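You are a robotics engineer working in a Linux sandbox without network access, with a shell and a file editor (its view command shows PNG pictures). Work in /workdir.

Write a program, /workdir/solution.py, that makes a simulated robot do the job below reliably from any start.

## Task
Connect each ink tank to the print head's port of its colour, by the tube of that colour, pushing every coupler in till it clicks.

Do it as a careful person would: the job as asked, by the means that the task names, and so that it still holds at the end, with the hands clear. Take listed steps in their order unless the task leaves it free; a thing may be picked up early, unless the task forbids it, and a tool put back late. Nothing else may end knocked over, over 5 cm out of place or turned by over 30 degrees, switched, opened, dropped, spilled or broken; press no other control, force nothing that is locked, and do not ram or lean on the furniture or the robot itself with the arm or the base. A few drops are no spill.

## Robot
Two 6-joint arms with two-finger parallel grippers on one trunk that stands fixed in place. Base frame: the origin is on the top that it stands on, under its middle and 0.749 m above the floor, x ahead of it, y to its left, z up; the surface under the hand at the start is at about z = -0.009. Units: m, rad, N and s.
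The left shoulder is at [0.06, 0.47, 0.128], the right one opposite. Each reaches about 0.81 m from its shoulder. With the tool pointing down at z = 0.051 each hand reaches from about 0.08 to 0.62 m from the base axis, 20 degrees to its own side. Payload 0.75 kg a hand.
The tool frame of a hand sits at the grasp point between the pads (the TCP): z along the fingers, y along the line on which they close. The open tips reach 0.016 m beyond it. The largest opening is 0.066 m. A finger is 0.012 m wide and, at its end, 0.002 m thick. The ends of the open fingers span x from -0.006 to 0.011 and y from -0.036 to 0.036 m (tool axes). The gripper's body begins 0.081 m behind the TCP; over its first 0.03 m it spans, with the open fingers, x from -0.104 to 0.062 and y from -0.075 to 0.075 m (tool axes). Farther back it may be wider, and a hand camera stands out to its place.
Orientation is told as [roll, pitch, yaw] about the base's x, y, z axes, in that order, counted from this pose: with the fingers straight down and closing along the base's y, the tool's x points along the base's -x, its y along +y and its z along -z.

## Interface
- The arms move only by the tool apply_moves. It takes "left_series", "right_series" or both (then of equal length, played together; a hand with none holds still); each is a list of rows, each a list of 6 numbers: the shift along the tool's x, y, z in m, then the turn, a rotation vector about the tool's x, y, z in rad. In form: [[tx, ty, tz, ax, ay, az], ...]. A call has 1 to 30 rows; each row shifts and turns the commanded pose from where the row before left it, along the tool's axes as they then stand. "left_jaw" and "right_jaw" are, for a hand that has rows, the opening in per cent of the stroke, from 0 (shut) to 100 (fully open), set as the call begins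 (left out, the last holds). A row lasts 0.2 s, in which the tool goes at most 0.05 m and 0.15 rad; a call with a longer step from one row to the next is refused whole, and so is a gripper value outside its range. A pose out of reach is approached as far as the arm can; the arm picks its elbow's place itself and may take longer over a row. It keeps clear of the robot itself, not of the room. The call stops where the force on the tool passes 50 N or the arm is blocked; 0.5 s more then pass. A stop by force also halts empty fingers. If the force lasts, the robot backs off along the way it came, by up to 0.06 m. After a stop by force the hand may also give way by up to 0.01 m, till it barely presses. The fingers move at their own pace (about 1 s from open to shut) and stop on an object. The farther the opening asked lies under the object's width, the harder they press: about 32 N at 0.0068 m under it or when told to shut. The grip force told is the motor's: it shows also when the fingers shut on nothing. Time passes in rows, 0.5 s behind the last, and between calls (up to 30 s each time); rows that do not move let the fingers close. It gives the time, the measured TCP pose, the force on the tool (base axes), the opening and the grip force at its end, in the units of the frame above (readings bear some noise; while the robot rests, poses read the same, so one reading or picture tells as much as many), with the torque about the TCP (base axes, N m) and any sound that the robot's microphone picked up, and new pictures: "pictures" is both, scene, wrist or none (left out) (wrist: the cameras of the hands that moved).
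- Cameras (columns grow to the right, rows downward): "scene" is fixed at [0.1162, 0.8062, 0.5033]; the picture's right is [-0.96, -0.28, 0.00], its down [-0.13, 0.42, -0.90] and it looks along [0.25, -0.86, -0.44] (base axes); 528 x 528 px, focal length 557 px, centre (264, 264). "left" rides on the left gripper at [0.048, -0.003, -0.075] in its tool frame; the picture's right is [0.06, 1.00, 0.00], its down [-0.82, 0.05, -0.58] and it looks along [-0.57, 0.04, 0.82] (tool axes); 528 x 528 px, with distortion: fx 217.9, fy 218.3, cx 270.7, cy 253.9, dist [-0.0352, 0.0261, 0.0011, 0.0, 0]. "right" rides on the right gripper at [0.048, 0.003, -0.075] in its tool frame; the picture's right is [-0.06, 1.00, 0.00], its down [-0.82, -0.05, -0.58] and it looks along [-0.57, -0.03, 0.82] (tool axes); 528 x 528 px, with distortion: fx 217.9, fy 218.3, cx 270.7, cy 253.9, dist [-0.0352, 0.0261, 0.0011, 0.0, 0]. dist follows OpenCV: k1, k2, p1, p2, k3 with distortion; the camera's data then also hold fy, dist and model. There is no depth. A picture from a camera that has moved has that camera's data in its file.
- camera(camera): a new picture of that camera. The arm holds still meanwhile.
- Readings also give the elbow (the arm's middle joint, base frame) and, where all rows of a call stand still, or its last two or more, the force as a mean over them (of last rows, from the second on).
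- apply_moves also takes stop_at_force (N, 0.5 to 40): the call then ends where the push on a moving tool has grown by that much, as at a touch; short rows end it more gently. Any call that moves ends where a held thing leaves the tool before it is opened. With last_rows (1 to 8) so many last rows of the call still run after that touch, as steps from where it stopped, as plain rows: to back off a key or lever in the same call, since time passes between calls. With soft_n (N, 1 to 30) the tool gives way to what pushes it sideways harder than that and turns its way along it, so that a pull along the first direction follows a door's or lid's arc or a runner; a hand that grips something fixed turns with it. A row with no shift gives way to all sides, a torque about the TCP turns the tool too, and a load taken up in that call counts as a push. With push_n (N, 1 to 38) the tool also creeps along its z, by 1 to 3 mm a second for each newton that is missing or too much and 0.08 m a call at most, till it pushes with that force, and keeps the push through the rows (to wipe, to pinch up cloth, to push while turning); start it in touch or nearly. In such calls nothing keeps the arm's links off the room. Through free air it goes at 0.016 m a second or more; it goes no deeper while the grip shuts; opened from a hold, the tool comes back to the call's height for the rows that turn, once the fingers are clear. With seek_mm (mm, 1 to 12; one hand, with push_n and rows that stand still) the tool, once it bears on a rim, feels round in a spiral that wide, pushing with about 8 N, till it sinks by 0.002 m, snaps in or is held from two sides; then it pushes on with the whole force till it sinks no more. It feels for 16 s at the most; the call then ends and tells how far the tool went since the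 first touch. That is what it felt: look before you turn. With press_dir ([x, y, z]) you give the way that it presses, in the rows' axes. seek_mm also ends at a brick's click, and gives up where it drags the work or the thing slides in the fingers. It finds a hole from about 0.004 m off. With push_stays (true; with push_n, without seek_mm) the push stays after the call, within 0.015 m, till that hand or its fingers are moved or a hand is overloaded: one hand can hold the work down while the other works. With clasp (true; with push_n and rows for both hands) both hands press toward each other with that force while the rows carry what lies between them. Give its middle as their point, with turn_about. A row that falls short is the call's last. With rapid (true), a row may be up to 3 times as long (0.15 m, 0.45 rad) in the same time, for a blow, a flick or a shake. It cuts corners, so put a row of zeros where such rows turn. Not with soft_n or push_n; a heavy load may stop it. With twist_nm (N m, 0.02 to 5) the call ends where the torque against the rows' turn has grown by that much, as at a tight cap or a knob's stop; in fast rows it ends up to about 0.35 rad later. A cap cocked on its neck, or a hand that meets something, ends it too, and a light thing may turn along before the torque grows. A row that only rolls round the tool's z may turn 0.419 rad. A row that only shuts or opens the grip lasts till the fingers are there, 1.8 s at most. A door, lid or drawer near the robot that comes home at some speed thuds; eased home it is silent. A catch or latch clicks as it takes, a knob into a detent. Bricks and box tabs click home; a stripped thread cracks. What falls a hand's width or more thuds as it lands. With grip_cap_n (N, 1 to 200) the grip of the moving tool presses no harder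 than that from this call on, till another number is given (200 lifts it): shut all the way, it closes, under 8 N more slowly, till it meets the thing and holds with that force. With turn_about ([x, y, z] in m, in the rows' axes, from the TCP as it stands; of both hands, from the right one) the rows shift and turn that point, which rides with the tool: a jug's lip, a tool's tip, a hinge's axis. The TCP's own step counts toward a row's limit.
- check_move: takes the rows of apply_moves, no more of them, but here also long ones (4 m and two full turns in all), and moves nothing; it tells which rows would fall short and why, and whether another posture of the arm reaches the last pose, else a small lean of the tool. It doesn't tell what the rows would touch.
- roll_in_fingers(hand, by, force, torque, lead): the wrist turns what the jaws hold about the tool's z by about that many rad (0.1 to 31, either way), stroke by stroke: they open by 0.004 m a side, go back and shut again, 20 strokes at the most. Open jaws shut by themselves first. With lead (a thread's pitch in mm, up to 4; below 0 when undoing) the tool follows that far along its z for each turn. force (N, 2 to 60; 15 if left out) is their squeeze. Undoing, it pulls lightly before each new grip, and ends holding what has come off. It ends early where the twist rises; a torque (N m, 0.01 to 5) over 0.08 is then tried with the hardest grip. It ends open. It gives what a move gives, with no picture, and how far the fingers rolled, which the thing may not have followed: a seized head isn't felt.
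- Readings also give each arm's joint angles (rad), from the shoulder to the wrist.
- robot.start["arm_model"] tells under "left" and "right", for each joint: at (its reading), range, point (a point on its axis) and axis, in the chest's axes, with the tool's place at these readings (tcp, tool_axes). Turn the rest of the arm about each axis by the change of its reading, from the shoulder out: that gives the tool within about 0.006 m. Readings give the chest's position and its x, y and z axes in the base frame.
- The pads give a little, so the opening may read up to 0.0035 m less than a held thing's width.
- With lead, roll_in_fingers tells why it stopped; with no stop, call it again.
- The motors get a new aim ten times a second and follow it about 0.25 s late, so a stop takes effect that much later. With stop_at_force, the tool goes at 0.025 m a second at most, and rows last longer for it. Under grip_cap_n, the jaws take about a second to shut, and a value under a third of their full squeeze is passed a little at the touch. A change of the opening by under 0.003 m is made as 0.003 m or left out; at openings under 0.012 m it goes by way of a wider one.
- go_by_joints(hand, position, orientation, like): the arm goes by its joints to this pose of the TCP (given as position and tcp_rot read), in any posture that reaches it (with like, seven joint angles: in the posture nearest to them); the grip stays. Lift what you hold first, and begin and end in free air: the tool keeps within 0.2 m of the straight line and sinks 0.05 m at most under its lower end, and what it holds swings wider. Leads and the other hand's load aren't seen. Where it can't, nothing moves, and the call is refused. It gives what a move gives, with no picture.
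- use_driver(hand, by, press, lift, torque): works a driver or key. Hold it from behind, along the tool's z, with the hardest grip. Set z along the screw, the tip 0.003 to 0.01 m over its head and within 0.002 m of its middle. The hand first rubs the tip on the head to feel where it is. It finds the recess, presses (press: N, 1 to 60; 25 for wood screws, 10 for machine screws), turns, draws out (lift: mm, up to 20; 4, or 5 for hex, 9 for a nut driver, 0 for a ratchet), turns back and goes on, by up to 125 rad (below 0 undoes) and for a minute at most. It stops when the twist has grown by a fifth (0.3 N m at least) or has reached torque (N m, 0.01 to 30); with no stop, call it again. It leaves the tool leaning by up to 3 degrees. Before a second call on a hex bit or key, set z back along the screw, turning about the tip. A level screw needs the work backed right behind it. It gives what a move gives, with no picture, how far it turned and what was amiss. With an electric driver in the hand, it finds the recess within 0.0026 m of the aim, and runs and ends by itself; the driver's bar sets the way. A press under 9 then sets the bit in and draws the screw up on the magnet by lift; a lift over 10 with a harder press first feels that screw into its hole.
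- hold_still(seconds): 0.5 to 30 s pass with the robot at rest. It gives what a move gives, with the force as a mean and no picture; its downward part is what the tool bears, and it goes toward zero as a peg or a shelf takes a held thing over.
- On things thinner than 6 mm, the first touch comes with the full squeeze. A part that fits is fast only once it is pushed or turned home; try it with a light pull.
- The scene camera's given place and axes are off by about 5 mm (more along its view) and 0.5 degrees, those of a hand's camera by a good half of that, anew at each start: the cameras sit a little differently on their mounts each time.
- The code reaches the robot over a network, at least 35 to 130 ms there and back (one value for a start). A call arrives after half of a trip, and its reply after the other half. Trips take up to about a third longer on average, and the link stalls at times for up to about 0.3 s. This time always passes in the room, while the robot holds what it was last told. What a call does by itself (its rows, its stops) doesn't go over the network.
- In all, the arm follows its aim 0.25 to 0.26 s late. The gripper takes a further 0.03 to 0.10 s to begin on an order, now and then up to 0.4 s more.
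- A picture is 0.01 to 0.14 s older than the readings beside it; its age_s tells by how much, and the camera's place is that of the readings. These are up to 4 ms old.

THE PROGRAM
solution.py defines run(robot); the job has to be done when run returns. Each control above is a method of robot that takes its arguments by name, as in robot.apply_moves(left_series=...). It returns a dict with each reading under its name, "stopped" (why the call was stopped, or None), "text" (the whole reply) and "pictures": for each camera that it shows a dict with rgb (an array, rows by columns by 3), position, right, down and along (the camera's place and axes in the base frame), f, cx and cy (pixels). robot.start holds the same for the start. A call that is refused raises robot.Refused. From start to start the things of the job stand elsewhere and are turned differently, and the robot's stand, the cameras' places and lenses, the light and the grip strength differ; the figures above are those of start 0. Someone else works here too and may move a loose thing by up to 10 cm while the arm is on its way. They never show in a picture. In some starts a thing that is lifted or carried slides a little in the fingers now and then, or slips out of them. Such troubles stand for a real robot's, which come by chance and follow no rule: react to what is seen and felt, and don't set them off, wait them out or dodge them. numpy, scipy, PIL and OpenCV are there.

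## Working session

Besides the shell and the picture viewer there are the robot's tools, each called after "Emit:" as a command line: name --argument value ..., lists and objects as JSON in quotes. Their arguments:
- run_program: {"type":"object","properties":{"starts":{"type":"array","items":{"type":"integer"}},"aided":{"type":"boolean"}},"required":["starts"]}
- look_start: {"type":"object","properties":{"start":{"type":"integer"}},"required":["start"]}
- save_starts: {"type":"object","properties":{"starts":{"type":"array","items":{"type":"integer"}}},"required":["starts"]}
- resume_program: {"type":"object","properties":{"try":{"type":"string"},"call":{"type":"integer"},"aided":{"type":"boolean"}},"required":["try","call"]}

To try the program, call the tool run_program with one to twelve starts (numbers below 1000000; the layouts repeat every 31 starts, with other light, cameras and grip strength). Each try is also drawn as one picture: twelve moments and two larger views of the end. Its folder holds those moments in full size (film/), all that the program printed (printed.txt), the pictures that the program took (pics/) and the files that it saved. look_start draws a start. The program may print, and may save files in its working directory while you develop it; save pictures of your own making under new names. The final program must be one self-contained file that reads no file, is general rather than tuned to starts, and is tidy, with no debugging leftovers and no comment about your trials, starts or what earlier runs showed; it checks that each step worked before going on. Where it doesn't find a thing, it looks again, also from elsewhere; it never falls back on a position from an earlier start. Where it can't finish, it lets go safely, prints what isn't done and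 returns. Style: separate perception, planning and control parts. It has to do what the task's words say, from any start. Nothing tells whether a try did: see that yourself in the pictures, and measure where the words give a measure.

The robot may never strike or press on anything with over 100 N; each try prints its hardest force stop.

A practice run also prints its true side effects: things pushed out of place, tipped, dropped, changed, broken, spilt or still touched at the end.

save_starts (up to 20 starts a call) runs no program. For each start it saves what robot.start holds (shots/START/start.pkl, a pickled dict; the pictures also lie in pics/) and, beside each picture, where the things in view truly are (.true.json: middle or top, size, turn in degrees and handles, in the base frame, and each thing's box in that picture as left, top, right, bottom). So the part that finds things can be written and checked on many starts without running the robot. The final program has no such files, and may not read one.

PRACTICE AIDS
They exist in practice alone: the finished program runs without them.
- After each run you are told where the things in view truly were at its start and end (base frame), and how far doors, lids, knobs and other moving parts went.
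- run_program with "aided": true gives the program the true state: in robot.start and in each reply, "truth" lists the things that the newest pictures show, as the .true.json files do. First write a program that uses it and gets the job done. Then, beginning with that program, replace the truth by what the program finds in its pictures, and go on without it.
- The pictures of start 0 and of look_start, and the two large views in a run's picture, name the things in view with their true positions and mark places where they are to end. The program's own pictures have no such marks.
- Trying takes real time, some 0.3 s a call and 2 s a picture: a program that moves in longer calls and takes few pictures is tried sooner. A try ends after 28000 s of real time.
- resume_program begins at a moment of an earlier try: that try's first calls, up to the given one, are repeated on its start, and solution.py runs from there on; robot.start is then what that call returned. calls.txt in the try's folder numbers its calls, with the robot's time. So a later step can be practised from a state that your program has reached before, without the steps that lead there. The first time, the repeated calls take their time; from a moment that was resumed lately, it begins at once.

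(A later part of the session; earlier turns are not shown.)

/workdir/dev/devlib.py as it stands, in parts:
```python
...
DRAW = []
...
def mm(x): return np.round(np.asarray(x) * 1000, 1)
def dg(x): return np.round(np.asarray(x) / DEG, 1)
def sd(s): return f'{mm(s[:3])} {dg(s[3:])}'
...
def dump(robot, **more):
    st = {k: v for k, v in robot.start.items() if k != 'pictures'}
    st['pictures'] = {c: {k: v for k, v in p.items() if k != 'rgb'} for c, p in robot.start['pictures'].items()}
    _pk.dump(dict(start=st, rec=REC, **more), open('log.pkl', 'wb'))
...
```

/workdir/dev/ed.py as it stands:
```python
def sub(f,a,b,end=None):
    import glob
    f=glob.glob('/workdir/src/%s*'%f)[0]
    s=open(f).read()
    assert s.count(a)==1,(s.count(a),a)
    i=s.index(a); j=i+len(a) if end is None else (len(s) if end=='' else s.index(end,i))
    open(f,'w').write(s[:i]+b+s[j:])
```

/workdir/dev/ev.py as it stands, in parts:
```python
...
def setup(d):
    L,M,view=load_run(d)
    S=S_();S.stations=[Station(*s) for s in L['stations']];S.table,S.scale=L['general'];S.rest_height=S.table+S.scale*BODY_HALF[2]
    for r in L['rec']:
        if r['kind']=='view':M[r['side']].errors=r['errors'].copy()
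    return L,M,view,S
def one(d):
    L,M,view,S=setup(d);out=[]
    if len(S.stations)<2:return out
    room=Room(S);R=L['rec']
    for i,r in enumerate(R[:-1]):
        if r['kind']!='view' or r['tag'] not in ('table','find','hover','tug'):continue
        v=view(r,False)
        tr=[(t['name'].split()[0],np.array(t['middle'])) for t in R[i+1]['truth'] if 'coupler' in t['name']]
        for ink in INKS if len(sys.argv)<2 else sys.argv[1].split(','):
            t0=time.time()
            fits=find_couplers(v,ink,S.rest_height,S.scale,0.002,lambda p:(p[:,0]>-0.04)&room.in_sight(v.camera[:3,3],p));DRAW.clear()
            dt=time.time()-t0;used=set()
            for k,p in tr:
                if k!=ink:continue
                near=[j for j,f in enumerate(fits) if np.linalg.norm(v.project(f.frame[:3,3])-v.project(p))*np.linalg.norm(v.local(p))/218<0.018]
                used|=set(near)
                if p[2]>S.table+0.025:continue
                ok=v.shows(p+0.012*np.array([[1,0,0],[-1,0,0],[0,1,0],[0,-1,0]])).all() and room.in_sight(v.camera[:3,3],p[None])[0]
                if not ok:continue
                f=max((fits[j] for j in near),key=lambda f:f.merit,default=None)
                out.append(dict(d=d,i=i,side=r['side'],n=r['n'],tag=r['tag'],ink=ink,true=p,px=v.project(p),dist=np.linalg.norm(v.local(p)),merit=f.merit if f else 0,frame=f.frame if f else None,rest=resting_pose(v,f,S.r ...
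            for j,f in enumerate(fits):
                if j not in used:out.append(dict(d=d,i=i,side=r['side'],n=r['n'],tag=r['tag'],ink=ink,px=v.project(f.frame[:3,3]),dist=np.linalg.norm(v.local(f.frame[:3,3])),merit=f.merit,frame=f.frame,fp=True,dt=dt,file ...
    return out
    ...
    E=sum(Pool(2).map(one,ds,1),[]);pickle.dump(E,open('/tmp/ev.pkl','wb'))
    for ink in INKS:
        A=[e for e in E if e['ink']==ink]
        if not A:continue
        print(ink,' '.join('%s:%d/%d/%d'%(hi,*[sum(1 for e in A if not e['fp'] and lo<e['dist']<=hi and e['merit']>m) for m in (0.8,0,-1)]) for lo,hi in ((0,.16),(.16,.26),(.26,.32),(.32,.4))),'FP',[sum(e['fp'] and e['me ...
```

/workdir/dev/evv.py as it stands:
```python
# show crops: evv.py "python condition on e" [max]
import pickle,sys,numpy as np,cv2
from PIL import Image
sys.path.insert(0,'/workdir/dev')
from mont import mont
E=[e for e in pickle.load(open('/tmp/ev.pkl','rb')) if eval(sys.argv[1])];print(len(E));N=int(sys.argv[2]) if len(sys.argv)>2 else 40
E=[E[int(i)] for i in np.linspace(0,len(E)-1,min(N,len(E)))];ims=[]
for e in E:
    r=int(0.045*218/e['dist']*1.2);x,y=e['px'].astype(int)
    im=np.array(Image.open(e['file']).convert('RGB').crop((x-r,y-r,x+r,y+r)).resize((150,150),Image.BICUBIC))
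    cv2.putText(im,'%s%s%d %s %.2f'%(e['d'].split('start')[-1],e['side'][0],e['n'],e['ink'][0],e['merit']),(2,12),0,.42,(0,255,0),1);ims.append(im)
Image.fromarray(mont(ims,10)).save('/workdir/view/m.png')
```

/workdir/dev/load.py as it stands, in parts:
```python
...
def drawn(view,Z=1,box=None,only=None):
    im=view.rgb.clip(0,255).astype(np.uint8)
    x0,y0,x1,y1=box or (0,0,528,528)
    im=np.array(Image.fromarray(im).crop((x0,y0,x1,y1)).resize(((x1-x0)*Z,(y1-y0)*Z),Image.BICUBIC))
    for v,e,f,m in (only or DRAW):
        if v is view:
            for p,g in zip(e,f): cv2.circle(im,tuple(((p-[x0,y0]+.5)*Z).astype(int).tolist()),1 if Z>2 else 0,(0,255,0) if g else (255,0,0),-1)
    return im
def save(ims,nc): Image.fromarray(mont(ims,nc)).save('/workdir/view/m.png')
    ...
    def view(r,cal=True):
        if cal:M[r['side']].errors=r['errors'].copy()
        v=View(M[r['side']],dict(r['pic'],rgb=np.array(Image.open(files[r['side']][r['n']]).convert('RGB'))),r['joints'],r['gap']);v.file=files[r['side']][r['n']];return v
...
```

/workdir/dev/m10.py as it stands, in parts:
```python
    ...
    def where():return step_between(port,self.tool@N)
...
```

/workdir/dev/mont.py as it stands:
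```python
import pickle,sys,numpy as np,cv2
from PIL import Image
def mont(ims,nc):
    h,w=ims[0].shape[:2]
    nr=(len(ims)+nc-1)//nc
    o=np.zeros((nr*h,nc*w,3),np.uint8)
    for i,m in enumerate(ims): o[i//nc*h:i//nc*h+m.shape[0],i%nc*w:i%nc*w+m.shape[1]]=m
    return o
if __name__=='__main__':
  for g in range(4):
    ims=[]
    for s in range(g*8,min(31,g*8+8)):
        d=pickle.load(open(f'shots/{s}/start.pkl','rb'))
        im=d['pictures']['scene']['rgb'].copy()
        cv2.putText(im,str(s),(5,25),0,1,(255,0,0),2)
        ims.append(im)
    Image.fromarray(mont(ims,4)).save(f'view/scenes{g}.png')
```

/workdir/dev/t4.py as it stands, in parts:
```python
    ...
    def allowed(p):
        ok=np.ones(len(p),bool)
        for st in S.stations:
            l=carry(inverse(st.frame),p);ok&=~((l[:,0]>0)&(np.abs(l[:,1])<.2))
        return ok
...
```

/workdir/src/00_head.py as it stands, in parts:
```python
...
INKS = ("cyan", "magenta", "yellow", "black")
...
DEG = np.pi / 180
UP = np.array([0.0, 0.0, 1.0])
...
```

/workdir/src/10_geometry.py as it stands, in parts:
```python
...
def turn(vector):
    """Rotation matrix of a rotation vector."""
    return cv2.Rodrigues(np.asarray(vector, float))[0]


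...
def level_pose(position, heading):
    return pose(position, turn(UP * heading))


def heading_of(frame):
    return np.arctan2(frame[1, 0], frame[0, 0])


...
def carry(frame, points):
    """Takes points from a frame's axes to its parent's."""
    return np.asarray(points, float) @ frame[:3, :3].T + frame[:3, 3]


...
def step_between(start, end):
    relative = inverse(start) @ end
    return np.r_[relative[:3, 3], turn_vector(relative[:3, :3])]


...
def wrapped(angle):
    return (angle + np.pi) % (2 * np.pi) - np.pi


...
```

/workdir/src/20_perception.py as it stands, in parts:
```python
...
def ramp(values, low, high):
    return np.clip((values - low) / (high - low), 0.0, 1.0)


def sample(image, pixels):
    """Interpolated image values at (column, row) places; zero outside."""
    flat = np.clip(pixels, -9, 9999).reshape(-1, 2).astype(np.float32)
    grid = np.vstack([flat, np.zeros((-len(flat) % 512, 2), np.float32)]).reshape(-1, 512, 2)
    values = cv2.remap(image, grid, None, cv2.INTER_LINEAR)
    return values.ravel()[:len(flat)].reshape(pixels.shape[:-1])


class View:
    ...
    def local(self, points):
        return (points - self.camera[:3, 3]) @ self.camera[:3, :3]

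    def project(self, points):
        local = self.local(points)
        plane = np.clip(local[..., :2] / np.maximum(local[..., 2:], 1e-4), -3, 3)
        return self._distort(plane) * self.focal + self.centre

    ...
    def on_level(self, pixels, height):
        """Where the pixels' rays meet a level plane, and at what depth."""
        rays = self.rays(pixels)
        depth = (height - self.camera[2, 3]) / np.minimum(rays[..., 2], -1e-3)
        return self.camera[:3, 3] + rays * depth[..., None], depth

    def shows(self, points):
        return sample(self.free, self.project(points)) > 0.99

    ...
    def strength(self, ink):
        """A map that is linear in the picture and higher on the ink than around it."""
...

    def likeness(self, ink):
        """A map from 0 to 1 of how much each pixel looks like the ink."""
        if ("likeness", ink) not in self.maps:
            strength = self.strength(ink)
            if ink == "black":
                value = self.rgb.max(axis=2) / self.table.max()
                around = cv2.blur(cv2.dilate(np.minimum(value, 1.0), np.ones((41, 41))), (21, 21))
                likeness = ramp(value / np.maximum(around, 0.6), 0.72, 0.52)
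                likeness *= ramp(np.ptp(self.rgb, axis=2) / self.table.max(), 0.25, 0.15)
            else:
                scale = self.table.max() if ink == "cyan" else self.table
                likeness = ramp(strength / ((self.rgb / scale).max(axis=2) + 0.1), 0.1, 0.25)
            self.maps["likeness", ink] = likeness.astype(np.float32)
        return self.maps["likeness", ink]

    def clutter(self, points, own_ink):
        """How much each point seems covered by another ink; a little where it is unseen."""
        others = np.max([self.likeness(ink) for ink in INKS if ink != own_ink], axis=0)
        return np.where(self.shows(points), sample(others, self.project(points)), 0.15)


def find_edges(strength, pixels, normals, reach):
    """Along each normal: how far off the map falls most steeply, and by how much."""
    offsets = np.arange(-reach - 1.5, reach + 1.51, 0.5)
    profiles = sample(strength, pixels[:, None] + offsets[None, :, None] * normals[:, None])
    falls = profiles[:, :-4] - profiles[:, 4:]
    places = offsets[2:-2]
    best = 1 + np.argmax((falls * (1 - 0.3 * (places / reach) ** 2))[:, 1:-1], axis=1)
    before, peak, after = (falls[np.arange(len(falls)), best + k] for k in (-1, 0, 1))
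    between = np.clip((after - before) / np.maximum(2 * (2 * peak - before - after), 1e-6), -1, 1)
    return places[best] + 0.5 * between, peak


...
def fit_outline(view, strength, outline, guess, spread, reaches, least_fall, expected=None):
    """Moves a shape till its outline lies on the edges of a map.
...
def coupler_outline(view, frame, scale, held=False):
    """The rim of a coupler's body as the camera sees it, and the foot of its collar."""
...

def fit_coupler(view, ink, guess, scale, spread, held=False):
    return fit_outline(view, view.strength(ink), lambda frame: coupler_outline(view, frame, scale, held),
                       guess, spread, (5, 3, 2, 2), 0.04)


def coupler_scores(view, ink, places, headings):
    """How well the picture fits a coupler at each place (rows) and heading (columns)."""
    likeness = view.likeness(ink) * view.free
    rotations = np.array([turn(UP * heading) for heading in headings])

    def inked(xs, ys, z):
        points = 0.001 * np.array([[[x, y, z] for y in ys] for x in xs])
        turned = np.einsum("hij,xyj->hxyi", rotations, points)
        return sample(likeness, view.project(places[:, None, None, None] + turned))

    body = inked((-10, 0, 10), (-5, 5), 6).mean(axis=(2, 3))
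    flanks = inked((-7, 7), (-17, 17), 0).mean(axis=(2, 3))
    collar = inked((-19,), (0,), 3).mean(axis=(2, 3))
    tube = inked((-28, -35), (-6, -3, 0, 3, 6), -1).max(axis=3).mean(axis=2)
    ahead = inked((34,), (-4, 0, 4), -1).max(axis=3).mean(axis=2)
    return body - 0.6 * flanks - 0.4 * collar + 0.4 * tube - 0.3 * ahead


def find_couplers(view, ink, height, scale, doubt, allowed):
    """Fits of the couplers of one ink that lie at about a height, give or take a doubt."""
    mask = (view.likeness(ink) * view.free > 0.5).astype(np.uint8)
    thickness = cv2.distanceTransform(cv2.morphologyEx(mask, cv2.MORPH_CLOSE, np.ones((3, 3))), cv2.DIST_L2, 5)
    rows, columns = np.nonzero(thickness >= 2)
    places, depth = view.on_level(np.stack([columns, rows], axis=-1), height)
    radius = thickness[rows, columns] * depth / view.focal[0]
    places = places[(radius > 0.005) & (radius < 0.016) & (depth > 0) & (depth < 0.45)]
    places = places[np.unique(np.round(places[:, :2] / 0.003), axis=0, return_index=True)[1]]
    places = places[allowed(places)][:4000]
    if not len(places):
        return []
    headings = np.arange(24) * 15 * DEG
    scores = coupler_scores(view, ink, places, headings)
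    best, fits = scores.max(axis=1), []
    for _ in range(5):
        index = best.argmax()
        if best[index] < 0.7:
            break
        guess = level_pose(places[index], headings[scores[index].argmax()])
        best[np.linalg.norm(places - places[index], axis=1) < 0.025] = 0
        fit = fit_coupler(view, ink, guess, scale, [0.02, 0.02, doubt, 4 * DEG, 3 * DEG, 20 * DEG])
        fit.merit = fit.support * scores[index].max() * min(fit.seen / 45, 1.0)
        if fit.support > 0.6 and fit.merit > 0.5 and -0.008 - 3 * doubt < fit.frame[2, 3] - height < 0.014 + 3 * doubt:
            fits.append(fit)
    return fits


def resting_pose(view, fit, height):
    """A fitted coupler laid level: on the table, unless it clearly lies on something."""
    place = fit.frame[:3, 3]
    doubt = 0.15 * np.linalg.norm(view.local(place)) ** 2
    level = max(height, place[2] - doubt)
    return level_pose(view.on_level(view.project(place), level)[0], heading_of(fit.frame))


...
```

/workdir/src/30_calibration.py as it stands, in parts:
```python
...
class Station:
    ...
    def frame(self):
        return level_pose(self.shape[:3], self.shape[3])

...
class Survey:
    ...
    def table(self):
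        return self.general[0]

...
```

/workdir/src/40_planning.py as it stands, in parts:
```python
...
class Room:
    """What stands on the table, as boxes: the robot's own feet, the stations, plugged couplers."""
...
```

View /workdir/view/m.png

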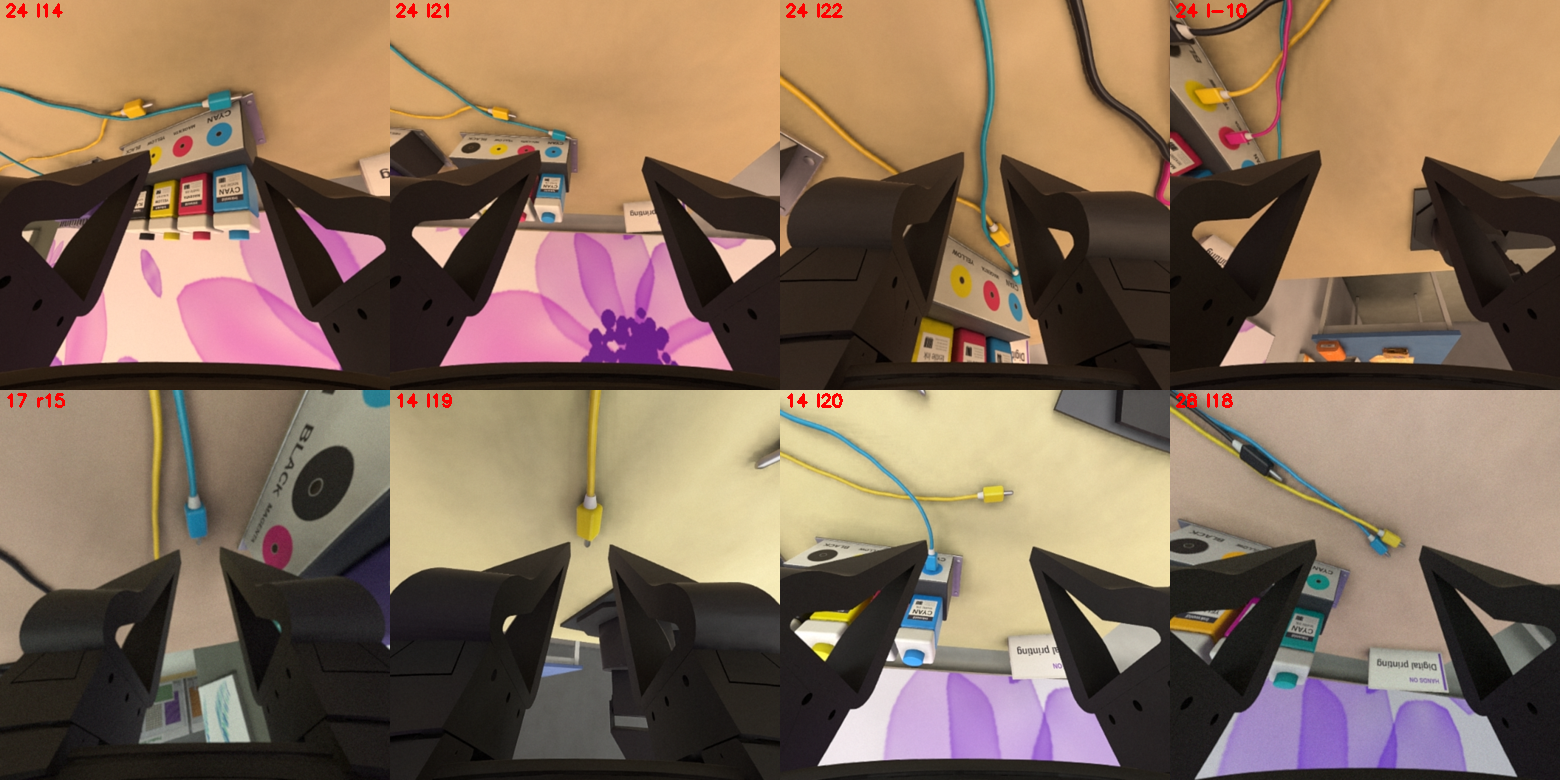

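```bash
cd /workdir && sed -i "s/t\['middle'\]/t['centre']/" dev/ev.py && export OMP_NUM_THREADS=1 OPENBLAS_NUM_THREADS=1 && time python dev/ev.py 2>&1 | tail -8 && python dev/evv.py "not e['fp'] and e['merit']==0 and e['dist']<0.29"
```

```text
cyan 0.16:58/59/60 0.26:73/73/74 0.32:112/113/115 0.4:65/65/66 FP [np.int64(7), np.int64(15)] ms 34
magenta 0.16:51/54/54 0.26:76/77/84 0.32:145/158/162 0.4:42/47/47 FP [np.int64(4), np.int64(6)] ms 30
yellow 0.16:57/58/58 0.26:69/69/69 0.32:127/132/135 0.4:56/57/60 FP [np.int64(5), np.int64(11)] ms 37
black 0.16:44/45/48 0.26:60/62/76 0.32:128/140/153 0.4:39/45/54 FP [np.int64(4), np.int64(43)] ms 101
41
real	1m27.677s
user	2m34.876s
sys	0m1.515s
```

```bash
cd /workdir && cp view/m.png view/m1.png && python dev/evv.py "e['fp'] and e['merit']>0.62" 40 && python - <<'EOF'
from PIL import Image
a,b=Image.open('view/m1.png'),Image.open('view/m.png');c=Image.new('RGB',(a.width,a.height+b.height+10));c.paste(a,(0,0));c.paste(b,(0,a.height+10));c.save('view/m.png')
EOF
```

```text
46
```

View /workdir/view/m.png

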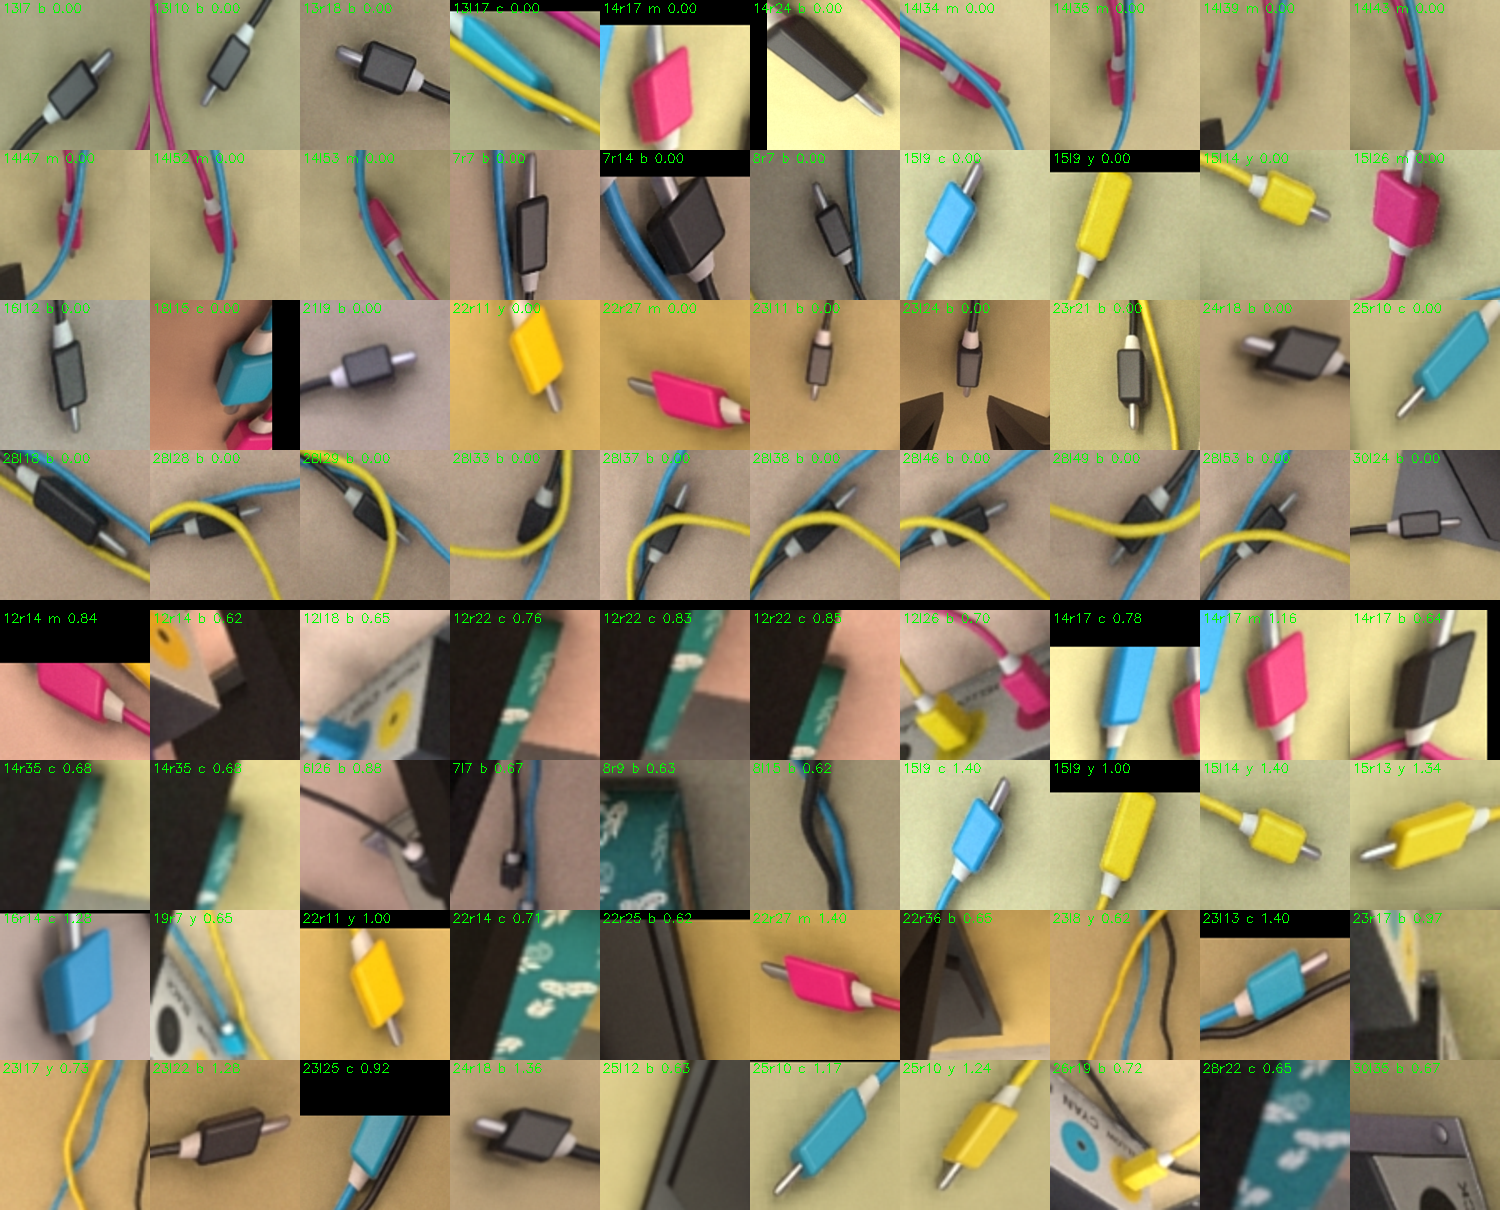

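```bash
cd /workdir && cat > /tmp/e.py <<'EOF'
exec(open('dev/ed.py').read())
s=open('dev/ev.py').read()
s=s.replace("np.linalg.norm(v.project(f.frame[:3,3])-v.project(p))*np.linalg.norm(v.local(p))/218<0.018","np.linalg.norm(v.on_level(v.project(f.frame[:3,3]),p[2])[0]-p)<0.03")
s=s.replace("""    for ink in INKS:
        A=""","""    import collections
    G=collections.defaultdict(list)
    for e in E:
        if not e['fp'] and e['merit']:G[e['d'],e['ink'],tuple(e['true'])].append(e)
    for e in E:e['dh']=e['dp']=e['dz']=0
    for g in G.values():
        ref=max(g,key=lambda e:e['merit']-e['dist'])
        for e in g:e['dh']=abs(wrapped(heading_of(e['frame'])-heading_of(ref['frame'])))/DEG;e['dp']=1000*np.linalg.norm((e['rest']-ref['rest'])[:2,3]);e['dz']=1000*(e['rest'][2,3]-e['h'])
    pickle.dump(E,open('/tmp/ev.pkl','wb'))
    print('bad heading',sum(e['dh']>25 for e in E),'close',sum(e['dh']>12 and e['dist']<.26 for e in E),'bad place',sum(e['dp']>7 and e['dist']<.26 for e in E),'raised',sum(e['dz']>2 for e in E))
    for ink in INKS:
        A=""").replace("[sum(e['fp'] and e['merit']>m for e in A) for m in (0.8,0)]","[int(sum(e['fp'] and e['merit']>m for e in A)) for m in (0.8,0.5,0)]")
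open('dev/ev.py','w').write(s)
EOF
python /tmp/e.py; export OMP_NUM_THREADS=1 OPENBLAS_NUM_THREADS=1; python dev/ev.py 2>&1 | tail -8
cat > /tmp/e.py <<'EOF'
exec(open('dev/ed.py').read())
sub('20','''            strength = self.strength(ink)
            if ink == "black":
''','''            if ink == "black":
                value = self.rgb.max(axis=2) / self.table.max()
                value /= np.maximum(cv2.blur(cv2.dilate(np.minimum(value, 1.0), np.ones((41, 41))), (21, 21)), 0.6)
                dark = ramp(value, 0.72, 0.52) * ramp(np.ptp(self.rgb, axis=2) / self.table.max(), 0.25, 0.15)
                glare = np.minimum(cv2.morphologyEx(dark, cv2.MORPH_CLOSE, np.ones((21, 21))), ramp(value, 0.88, 0.74))
                likeness = np.maximum(dark, glare * (1 - self.foreign(ink)))
            else:
                scale = self.table.max() if ink == "cyan" else self.table
                likeness = ramp(self.strength(ink) / ((self.rgb / scale).max(axis=2) + 0.1), 0.1, 0.25)
            self.maps["likeness", ink] = likeness.astype(np.float32)
        return self.maps["likeness", ink]

    def foreign(self, ink):
        """A map from 0 to 1 of how much each pixel looks like any other ink."""
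        return np.max([self.likeness(other) for other in INKS if other != ink], axis=0)

    def whiteness(self):
        relative = self.rgb / self.table
        return ramp(relative[..., 2], 0.95, 1.15) * ramp(relative[..., :2].min(axis=2), 0.65, 0.85)

    def clutter(self, points, own_ink):
        """How much each point seems covered by another ink; a little where it is unseen."""
        return np.where(self.shows(points), sample(self.foreign(own_ink), self.project(points)), 0.15)


''','def find_edges(')
sub('20','''def fit_coupler(view, ink, guess, scale, spread, held=False):''','''def fit_coupler(view, ink, guess, scale, spread, held=False, hidden=None):
    """Fits a coupler's outline, leaving out the parts that fall on a map of `hidden` pixels."""
    def outline(frame):
        rim = coupler_outline(view, frame, scale, held)
        if hidden is None or not len(rim[0]):
            return rim
        visible = sample(hidden, view.project(carry(frame, rim[0] + 0.001 * rim[2]))) < 0.5
        return [part[visible] for part in rim]

    return fit_outline(view, view.strength(ink), outline, guess, spread, (5, 3, 2, 2), 0.04)


def coupler_scores(view, own, hidden, places, headings):
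    """How well maps of its own and of other inks fit a coupler at each place (rows) and heading (columns)."""
    rotations = np.array([turn(UP * heading) for heading in headings])

    def read(values, xs, ys, z):
        points = 0.001 * np.array([[[x, y, z] for y in ys] for x in xs])
        turned = np.einsum("hij,xyj->hxyi", rotations, points)
        return sample(values, view.project(places[:, None, None, None] + turned))

    body = read(own + 0.8 * hidden, (-10, 0, 10), (-5, 5), 6).mean(axis=(2, 3))
    flanks = read(own + 0.5 * (1 - view.free), (-7, 7), (-17, 17), 0).mean(axis=(2, 3))
    collar = read(own + (1 - view.whiteness()) * (1 - 0.5 * hidden), (-18,), (0,), 3).mean(axis=(2, 3))
    tube = read(own + 0.5 * hidden, (-28, -35), (-6, -3, 0, 3, 6), -1).max(axis=3).mean(axis=2)
    ahead = read(own, (34,), (-4, 0, 4), -1).max(axis=3).mean(axis=2)
    return body - 0.6 * flanks - 0.3 * collar + 0.4 * tube - 0.3 * ahead


def find_couplers(view, ink, height, scale, doubt, allowed):
    """Fits of the couplers of one ink that lie at about a height, give or take a doubt."""
    own = view.likeness(ink) * view.free
    hidden = view.foreign(ink) * (view.free - own)
    mask = own + hidden * cv2.dilate(own, np.ones((11, 11))) > 0.5
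    mask = cv2.morphologyEx(mask.astype(np.uint8), cv2.MORPH_CLOSE, np.ones((3, 3)))
    thickness = cv2.distanceTransform(mask, cv2.DIST_L2, 5)
''','    rows, columns = np.nonzero(thickness >= 2)')
sub('20','coupler_scores(view, ink, places, headings)\n','coupler_scores(view, own, hidden, places, headings)\n')
sub('20','3 * DEG, 20 * DEG])\n        fit.merit = fit.support * scores[index].max() * min(fit.seen / 45, 1.0)','3 * DEG, 20 * DEG], hidden=hidden)\n        fit.merit = fit.support * scores[index].max() * min(fit.seen / 45, 1.0) ** 0.5')
EOF
python /tmp/e.py; python dev/ev.py 2>&1 | tail -8
cat > dev/evm.sh <<'EOF'
python dev/evv.py "$1" ${3:-30} && cp view/m.png view/m1.png && python dev/evv.py "$2" ${3:-30} && python - <<'E2'
from PIL import Image
a,b=Image.open('view/m1.png'),Image.open('view/m.png');c=Image.new('RGB',(max(a.width,b.width),a.height+b.height+10));c.paste(a,(0,0));c.paste(b,(0,a.height+10));c.save('view/m.png')
E2
EOF
sh dev/evm.sh "not e['fp'] and (e['merit']==0 and e['dist']<0.29 or e['dh']>25)" "e['fp'] and e['merit']>0.5"
```

```text
bad heading 15 close 3 bad place 1 raised 10
cyan 0.16:58/59/60 0.26:73/73/74 0.32:114/115/115 0.4:65/65/66 FP [2, 9, 9] ms 24
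magenta 0.16:51/54/54 0.26:78/79/84 0.32:146/159/162 0.4:42/47/47 FP [0, 0, 0] ms 23
yellow 0.16:57/58/58 0.26:69/69/69 0.32:130/135/135 0.4:58/59/60 FP [0, 6, 6] ms 27
black 0.16:44/45/48 0.26:61/63/76 0.32:129/141/153 0.4:39/45/54 FP [2, 39, 39] ms 78
bad heading 15 close 1 bad place 1 raised 6
cyan 0.16:51/58/60 0.26:59/69/74 0.32:103/113/115 0.4:52/59/66 FP [2, 62, 62] ms 97
magenta 0.16:53/54/54 0.26:79/83/84 0.32:153/161/162 0.4:45/46/47 FP [0, 14, 14] ms 24
yellow 0.16:56/56/58 0.26:69/69/69 0.32:131/135/135 0.4:58/59/60 FP [0, 34, 34] ms 28
black 0.16:46/47/48 0.26:68/73/76 0.32:135/145/153 0.4:42/53/54 FP [36, 225, 225] ms 61
32
335
```

View /workdir/view/m.png

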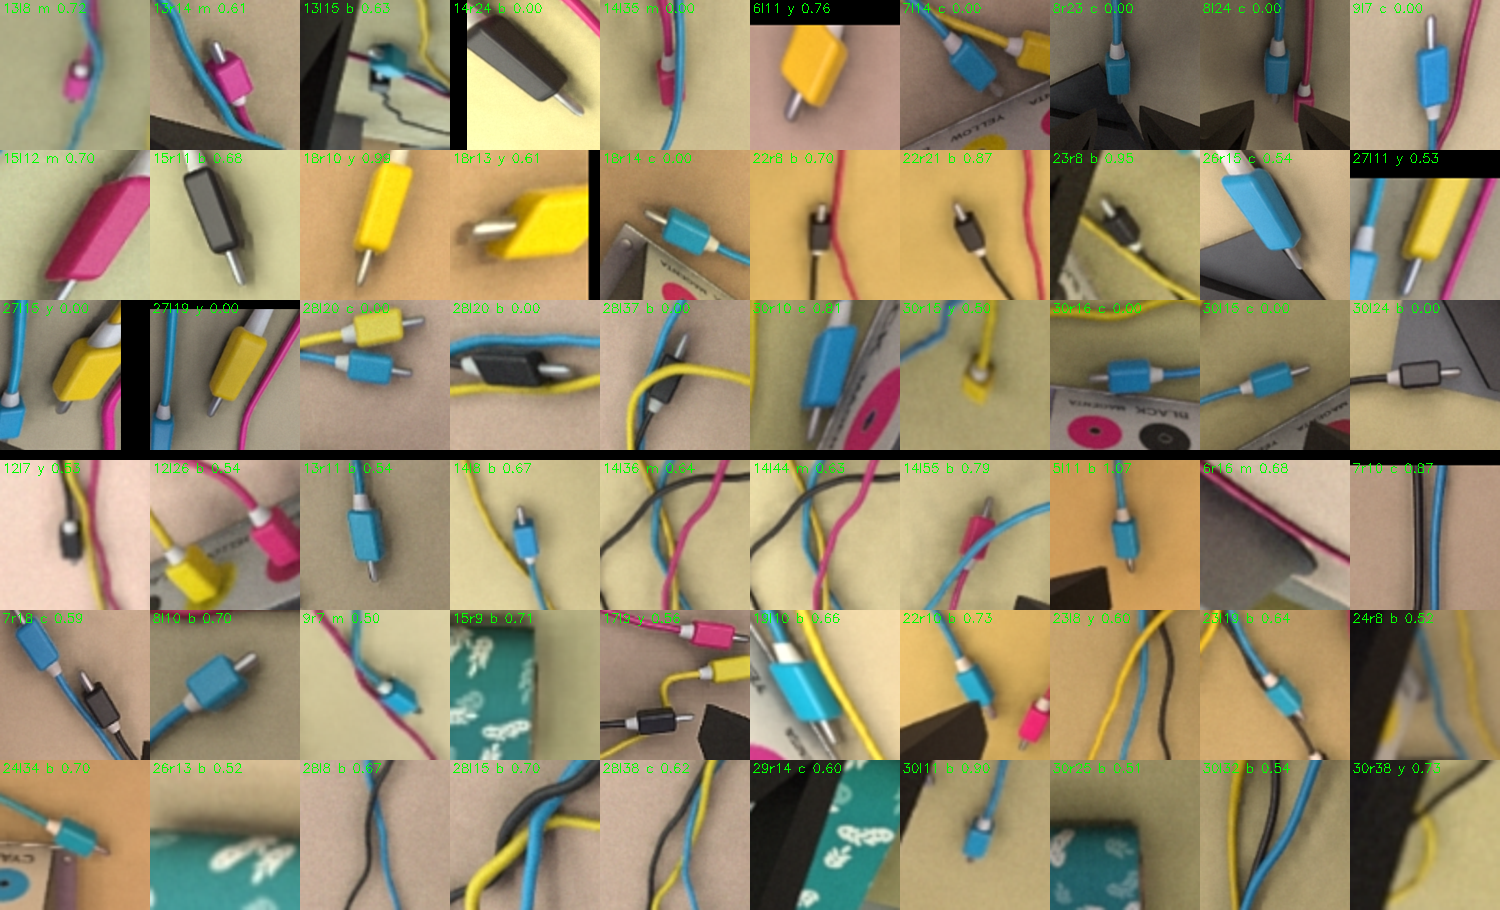

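```bash
cd /workdir && cat > /tmp/e.py <<'EOF'
exec(open('dev/ed.py').read())
sub('20','''                dark = ramp(value, 0.72, 0.52) * ramp(np.ptp(self.rgb, axis=2) / self.table.max(), 0.25, 0.15)
''','''                plain = 1 - cv2.dilate(self.foreign(ink), np.ones((3, 3)))
                dark = plain * ramp(value, 0.72, 0.52) * ramp(np.ptp(self.rgb, axis=2) / self.table.max(), 0.25, 0.15)
''')
sub('20','glare * (1 - self.foreign(ink))','plain * glare')
sub('20','''    body = read(own + 0.8 * hidden, (-10, 0, 10), (-5, 5), 6).mean(axis=(2, 3))
''','''    body, cover = (read(values, (-10, 0, 10), (-5, 5), 6).mean(axis=(2, 3)) for values in (own, hidden))
    flanks = read(own + 0.5 * (1 - view.free), (-7, 7), (-17, 17), 0).mean(axis=(2, 3))
    collar = read(view.whiteness() * (1 - own - hidden) - own, (-18,), (0,), 3).mean(axis=(2, 3))
    tube = read(own + 0.4 * hidden, (-28, -35), (-6, -3, 0, 3, 6), -1).max(axis=3).mean(axis=2)
    ahead = read(own, (34,), (-4, 0, 4), -1).max(axis=3).mean(axis=2)
    body += 0.8 * np.minimum(cover, body) * ramp(collar, 0.2, 0.6)
    return body - 0.6 * flanks + 0.25 * (collar - 1) + 0.4 * tube - 0.3 * ahead


''','def find_couplers(')
sub('20','''    hidden = view.foreign(ink) * (view.free - own)
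''','''    hidden = cv2.morphologyEx(view.foreign(ink) * (view.free - own), cv2.MORPH_OPEN, np.ones((3, 3)))
''')
sub('20','rim[0] + 0.001 * rim[2]))) < 0.5','rim[0] + 0.002 * rim[2]))) < 0.7')
EOF
python /tmp/e.py; export OMP_NUM_THREADS=1 OPENBLAS_NUM_THREADS=1; python dev/ev.py 2>&1 | tail -8
sh dev/evm.sh "not e['fp'] and (e['merit']<0.7 and e['dist']<0.26)" "e['fp'] and e['merit']>0.55"
```

```text
bad heading 17 close 3 bad place 1 raised 9
cyan 0.16:55/60/60 0.26:71/74/74 0.32:114/115/115 0.4:65/65/66 FP [0, 19, 19] ms 95
magenta 0.16:51/53/54 0.26:79/82/84 0.32:149/159/162 0.4:45/47/47 FP [0, 2, 2] ms 23
yellow 0.16:56/57/58 0.26:69/69/69 0.32:131/135/135 0.4:58/59/60 FP [0, 10, 10] ms 25
black 0.16:46/47/48 0.26:68/73/76 0.32:136/147/153 0.4:39/47/54 FP [5, 36, 36] ms 59
14
35
```

View /workdir/view/m.png

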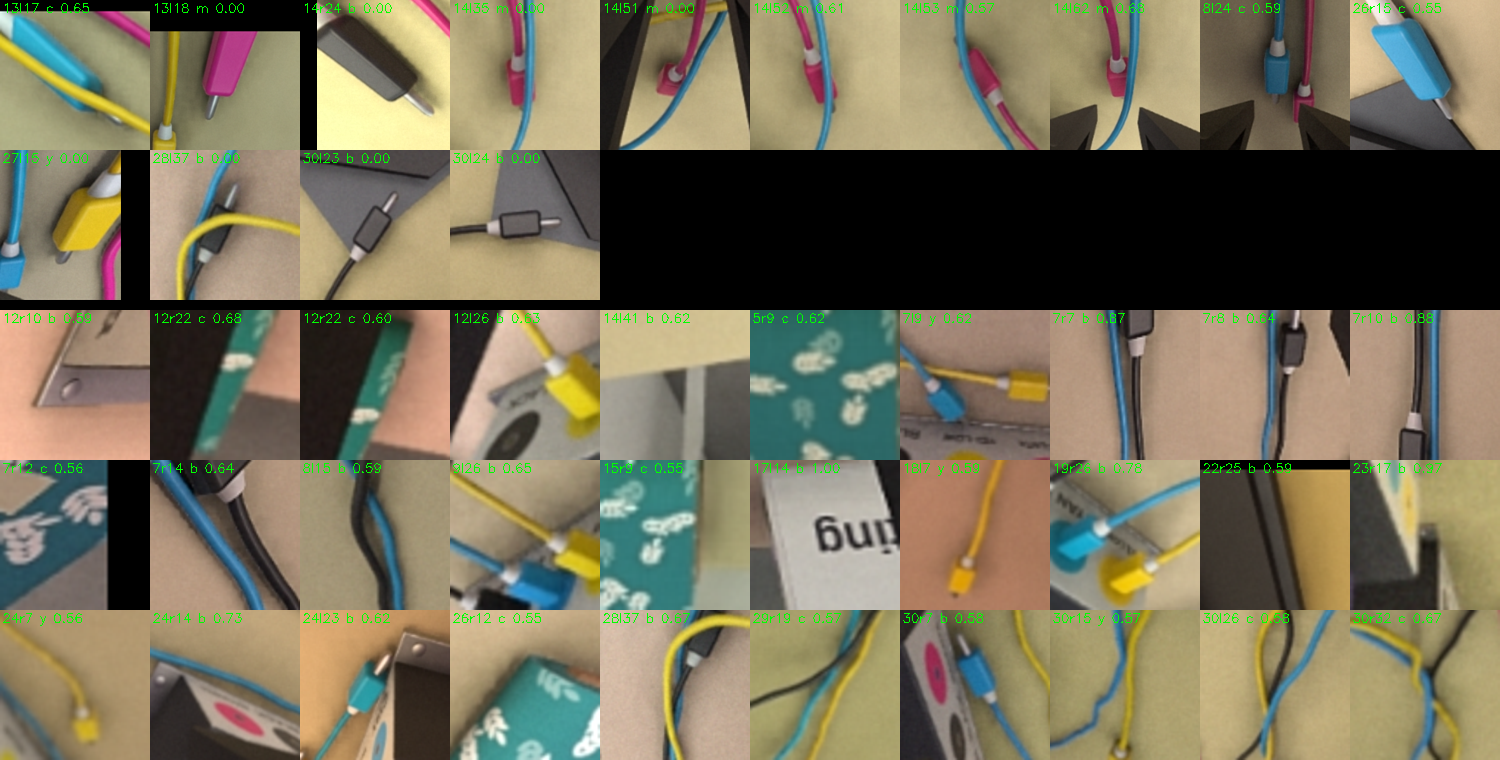

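```bash
cd /workdir && cat > /tmp/e.py <<'EOF'
exec(open('dev/ed.py').read())
sub('20','''    def likeness(self, ink):''','''    def darkness(self, ground=1.0):
        """A map from 0 to 1 of what is dark on a ground of that brightness, with the glare that it encloses."""
        value = self.rgb.max(axis=2) / self.table.max()
        value /= ground * np.maximum(cv2.blur(cv2.dilate(np.minimum(value, 1.0), np.ones((41, 41))), (21, 21)), 0.6)
        plain = 1 - cv2.dilate(self.foreign("black"), np.ones((3, 3)))
        dark = plain * ramp(value, 0.72, 0.52) * ramp(np.ptp(self.rgb, axis=2) / self.table.max(), 0.25, 0.15)
        glare = np.minimum(cv2.morphologyEx(dark, cv2.MORPH_CLOSE, np.ones((21, 21))), ramp(value, 0.88, 0.74))
        return np.maximum(dark, plain * glare).astype(np.float32)

    def likeness(self, ink):
        """A map from 0 to 1 of how much each pixel looks like the ink."""
        if ("likeness", ink) not in self.maps:
            if ink == "black":
                likeness = self.darkness()
''','''            else:
                scale = self.table.max() if ink == "cyan" else self.table
                likeness''')
sub('20','''    tube = read(own + 0.4 * hidden, (-28, -35), (-6, -3, 0, 3, 6), -1).max(axis=3).mean(axis=2)
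''','''    tube = np.ptp(read(own + 0.4 * hidden, (-28, -35), (-6, -3, 0, 3, 6), -1), axis=3).mean(axis=2)
''')
sub('20','''def find_couplers(view, ink, height, scale, doubt, allowed):''','''def coupler_guesses(view, own, hidden, height, allowed):
    """The likeliest poses of a lying coupler, with their scores."""
    mask = own + hidden * cv2.dilate(own, np.ones((11, 11))) > 0.5
    mask = cv2.morphologyEx(mask.astype(np.uint8), cv2.MORPH_CLOSE, np.ones((3, 3)))
    thickness = cv2.distanceTransform(mask, cv2.DIST_L2, 5)
    rows, columns = np.nonzero(thickness >= 2)
    places, depth = view.on_level(np.stack([columns, rows], axis=-1), height)
    radius = thickness[rows, columns] * depth / view.focal[0]
    places = places[(radius > 0.005) & (radius < 0.016) & (depth > 0) & (depth < 0.45)]
    places = places[np.unique(np.round(places[:, :2] / 0.003), axis=0, return_index=True)[1]]
    places = places[allowed(places)][:4000]
    if not len(places):
        return
    headings = np.arange(24) * 15 * DEG
    scores = coupler_scores(view, own, hidden, places, headings)
    for _ in range(5):
        index, turned = np.unravel_index(scores.argmax(), scores.shape)
        if scores.max() > 0.7:
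            yield level_pose(places[index], headings[turned]), scores.max()
        scores[np.linalg.norm(places - places[index], axis=1) < 0.025] = 0


def find_couplers(view, ink, height, scale, doubt, allowed):
    """Fits of the couplers of one ink that lie at about a height, give or take a doubt."""
    fits = []
    # A black coupler may also lie on one of the robot's dark grey foot plates.
    for likeness in [view.likeness(ink)] + ([view.darkness(0.55)] if ink == "black" else []):
        own = likeness * view.free
        hidden = cv2.morphologyEx(view.foreign(ink) * (view.free - own), cv2.MORPH_OPEN, np.ones((3, 3)))
        for guess, score in coupler_guesses(view, own, hidden, height, allowed):
            fit = fit_coupler(view, ink, guess, scale, [0.02, 0.02, doubt, 4 * DEG, 3 * DEG, 20 * DEG], hidden=hidden)
            fit.merit = fit.support * score * np.sqrt(min(fit.seen / 45, 1.0))
            if fit.support > 0.6 and fit.merit > 0.5 and abs(fit.frame[2, 3] - height - 0.003) < 0.011 + 3 * doubt:
                fits.append(fit)
    return [fit for fit in fits if not any(
        other.merit > fit.merit and np.linalg.norm((other.frame - fit.frame)[:3, 3]) < 0.045 for other in fits)]


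''','def resting_pose(')
EOF
python /tmp/e.py; export OMP_NUM_THREADS=1 OPENBLAS_NUM_THREADS=1; python dev/ev.py 2>&1 | tail -8
sh dev/evm.sh "not e['fp'] and ((e['merit']<0.7 or e['dh']>12) and e['dist']<0.26 or e['dz']>2)" "e['fp'] and e['merit']>0.6" 20
```

```text
bad heading 18 close 2 bad place 1 raised 9
cyan 0.16:55/58/60 0.26:71/74/74 0.32:113/114/115 0.4:65/65/66 FP [1, 17, 17] ms 99
magenta 0.16:51/53/54 0.26:79/82/84 0.32:149/159/162 0.4:45/47/47 FP [0, 1, 1] ms 24
yellow 0.16:56/57/58 0.26:69/69/69 0.32:131/135/135 0.4:58/59/60 FP [0, 4, 4] ms 26
black 0.16:47/47/48 0.26:67/74/76 0.32:137/148/153 0.4:40/48/54 FP [7, 48, 48] ms 116
23
30
```

View /workdir/view/m.png

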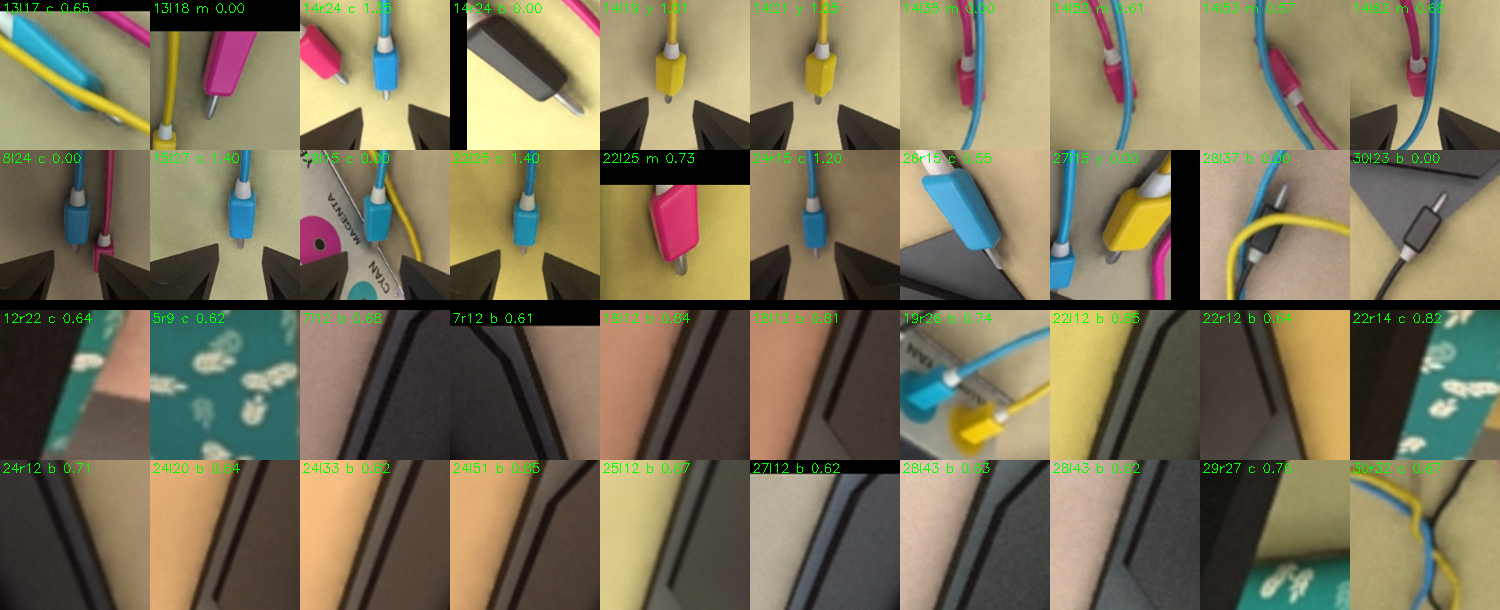

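```bash
cd /workdir && cat > dev/ev1.py <<'EOF'
# ev1.py 016_start8:l24:cyan ...
import sys
A=sys.argv[1:];sys.argv=sys.argv[:1];__name__='x'
exec(open('/workdir/dev/ev.py').read())
ims=[]
for a in A:
    d,n,ink=a.split(':');L,M,view,S=setup('/workdir/runs/'+d);R=L['rec'];room=Room(S)
    i=[i for i,r in enumerate(R) if r['kind']=='view' and r['side'][0]==n[0] and r['n']==int(n[1:])][0];v=view(R[i],False)
    t=min([t for t in R[i+1]['truth'] if t['name']==ink+' coupler'],key=lambda t:np.linalg.norm(v.local(np.array(t['centre']))));p=np.array(t['centre'])
    print(a,t['centre'],t['yaw'],t['tilt'],t['foot_top_z'],mm(S.rest_height))
    r=int(0.04*218/np.linalg.norm(v.local(p)));x,y=v.project(p).astype(int);box=(x-r,y-r,x+r,y+r)
    DRAW.clear()
    for lk in [v.likeness(ink)]+([v.darkness(.55)] if ink=='black' else []):
        own=lk*v.free;hidden=v.cover(ink,own) if hasattr(v,'cover') else cv2.morphologyEx(v.foreign(ink)*(v.free-own),cv2.MORPH_OPEN,np.ones((3,3)))
        for g,s in coupler_guesses(v,own,hidden,S.rest_height,lambda q:np.linalg.norm(q-p,axis=1)<0.03):
            f=fit_coupler(v,ink,g,S.scale,[0.02,0.02,.002,4*DEG,3*DEG,20*DEG],hidden=hidden)
            print('  ',mm(g[:3,3]),dg(heading_of(g)),'%.2f'%s,sd(step_between(g,f.frame)),'%.2f'%f.support,f.seen)
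        ims.append(np.array(Image.fromarray((255*np.dstack([own,hidden,v.whiteness()]).clip(0,1)).astype(np.uint8)).crop(box).resize((250,250))))
    ims.append(cv2.resize(drawn(v,4,box),(250,250),interpolation=cv2.INTER_AREA))
save(ims,6)
EOF
python dev/ev1.py 016_start8:l24:cyan 017_start18:r15:cyan 016_start14:l19:yellow 018_start30:l23:black 018_start28:l37:black 016_start14:l62:magenta 017_start22:l26:cyan 016_start14:l35:magenta
```

```text
016_start8:l24:cyan [0.102, 0.198, 0.005] 19.0 90 [-0.003, 0.012] 2.7
   [100.4 196.7   2.7] 90.0 1.40 [-0.5 -0.8  1.1] [-1.  -3.2 -8.3] 0.00 5
017_start18:r15:cyan [0.437, -0.073, -0.002] 157.0 90 [-0.009, 0.006] 0.5
   [430.6 -64.7   0.5] -75.0 1.40 [3.2 3.7 0.4] [ 0.4 -1.2  2.5] 1.00 54
016_start14:l19:yellow [0.254, 0.319, 0.004] 28.0 90 [-0.006, 0.014] 4.5
   [259.4 316.9   4.5] 120.0 1.40 [-9.1 -0.7 13. ] [ 1.9 11.2 -2.5] 0.74 43
018_start30:l23:black [0.163, 0.385, 0.005] 111.0 90 [-0.002, 0.013] 5.7
   [154.6 378.5   5.7] -105.0 0.90 [ 0.8  5.7 -0.4] [ 2.6  0.7 -4.8] 0.49 22
018_start28:l37:black [0.307, 0.163, 0.0] -125.0 88 [-0.009, 0.008] 0.3
   [301.  163.2   0.3] 60.0 1.24 [-1.7  0.2  1.7] [ 4.   0.1 -7.4] 0.52 12
   [301.  163.2   0.3] 60.0 1.22 [-1.7  0.2  1.7] [ 4.   0.1 -7.4] 0.52 12
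016_start14:l62:magenta [0.295, 0.226, 0.005] -104.0 68 [-0.011, 0.02] 4.5
   [299.5 229.6   4.5] 90.0 0.87 [-1.8 -0.4 -0.1] [  2.5  17.1 -12.9] 0.86 37
017_start22:l26:cyan [0.335, 0.286, 0.035] 167.0 90 [0.027, 0.043] -2.1
016_start14:l35:magenta [0.292, 0.226, 0.004] -105.0 69 [-0.011, 0.02] 4.5
```

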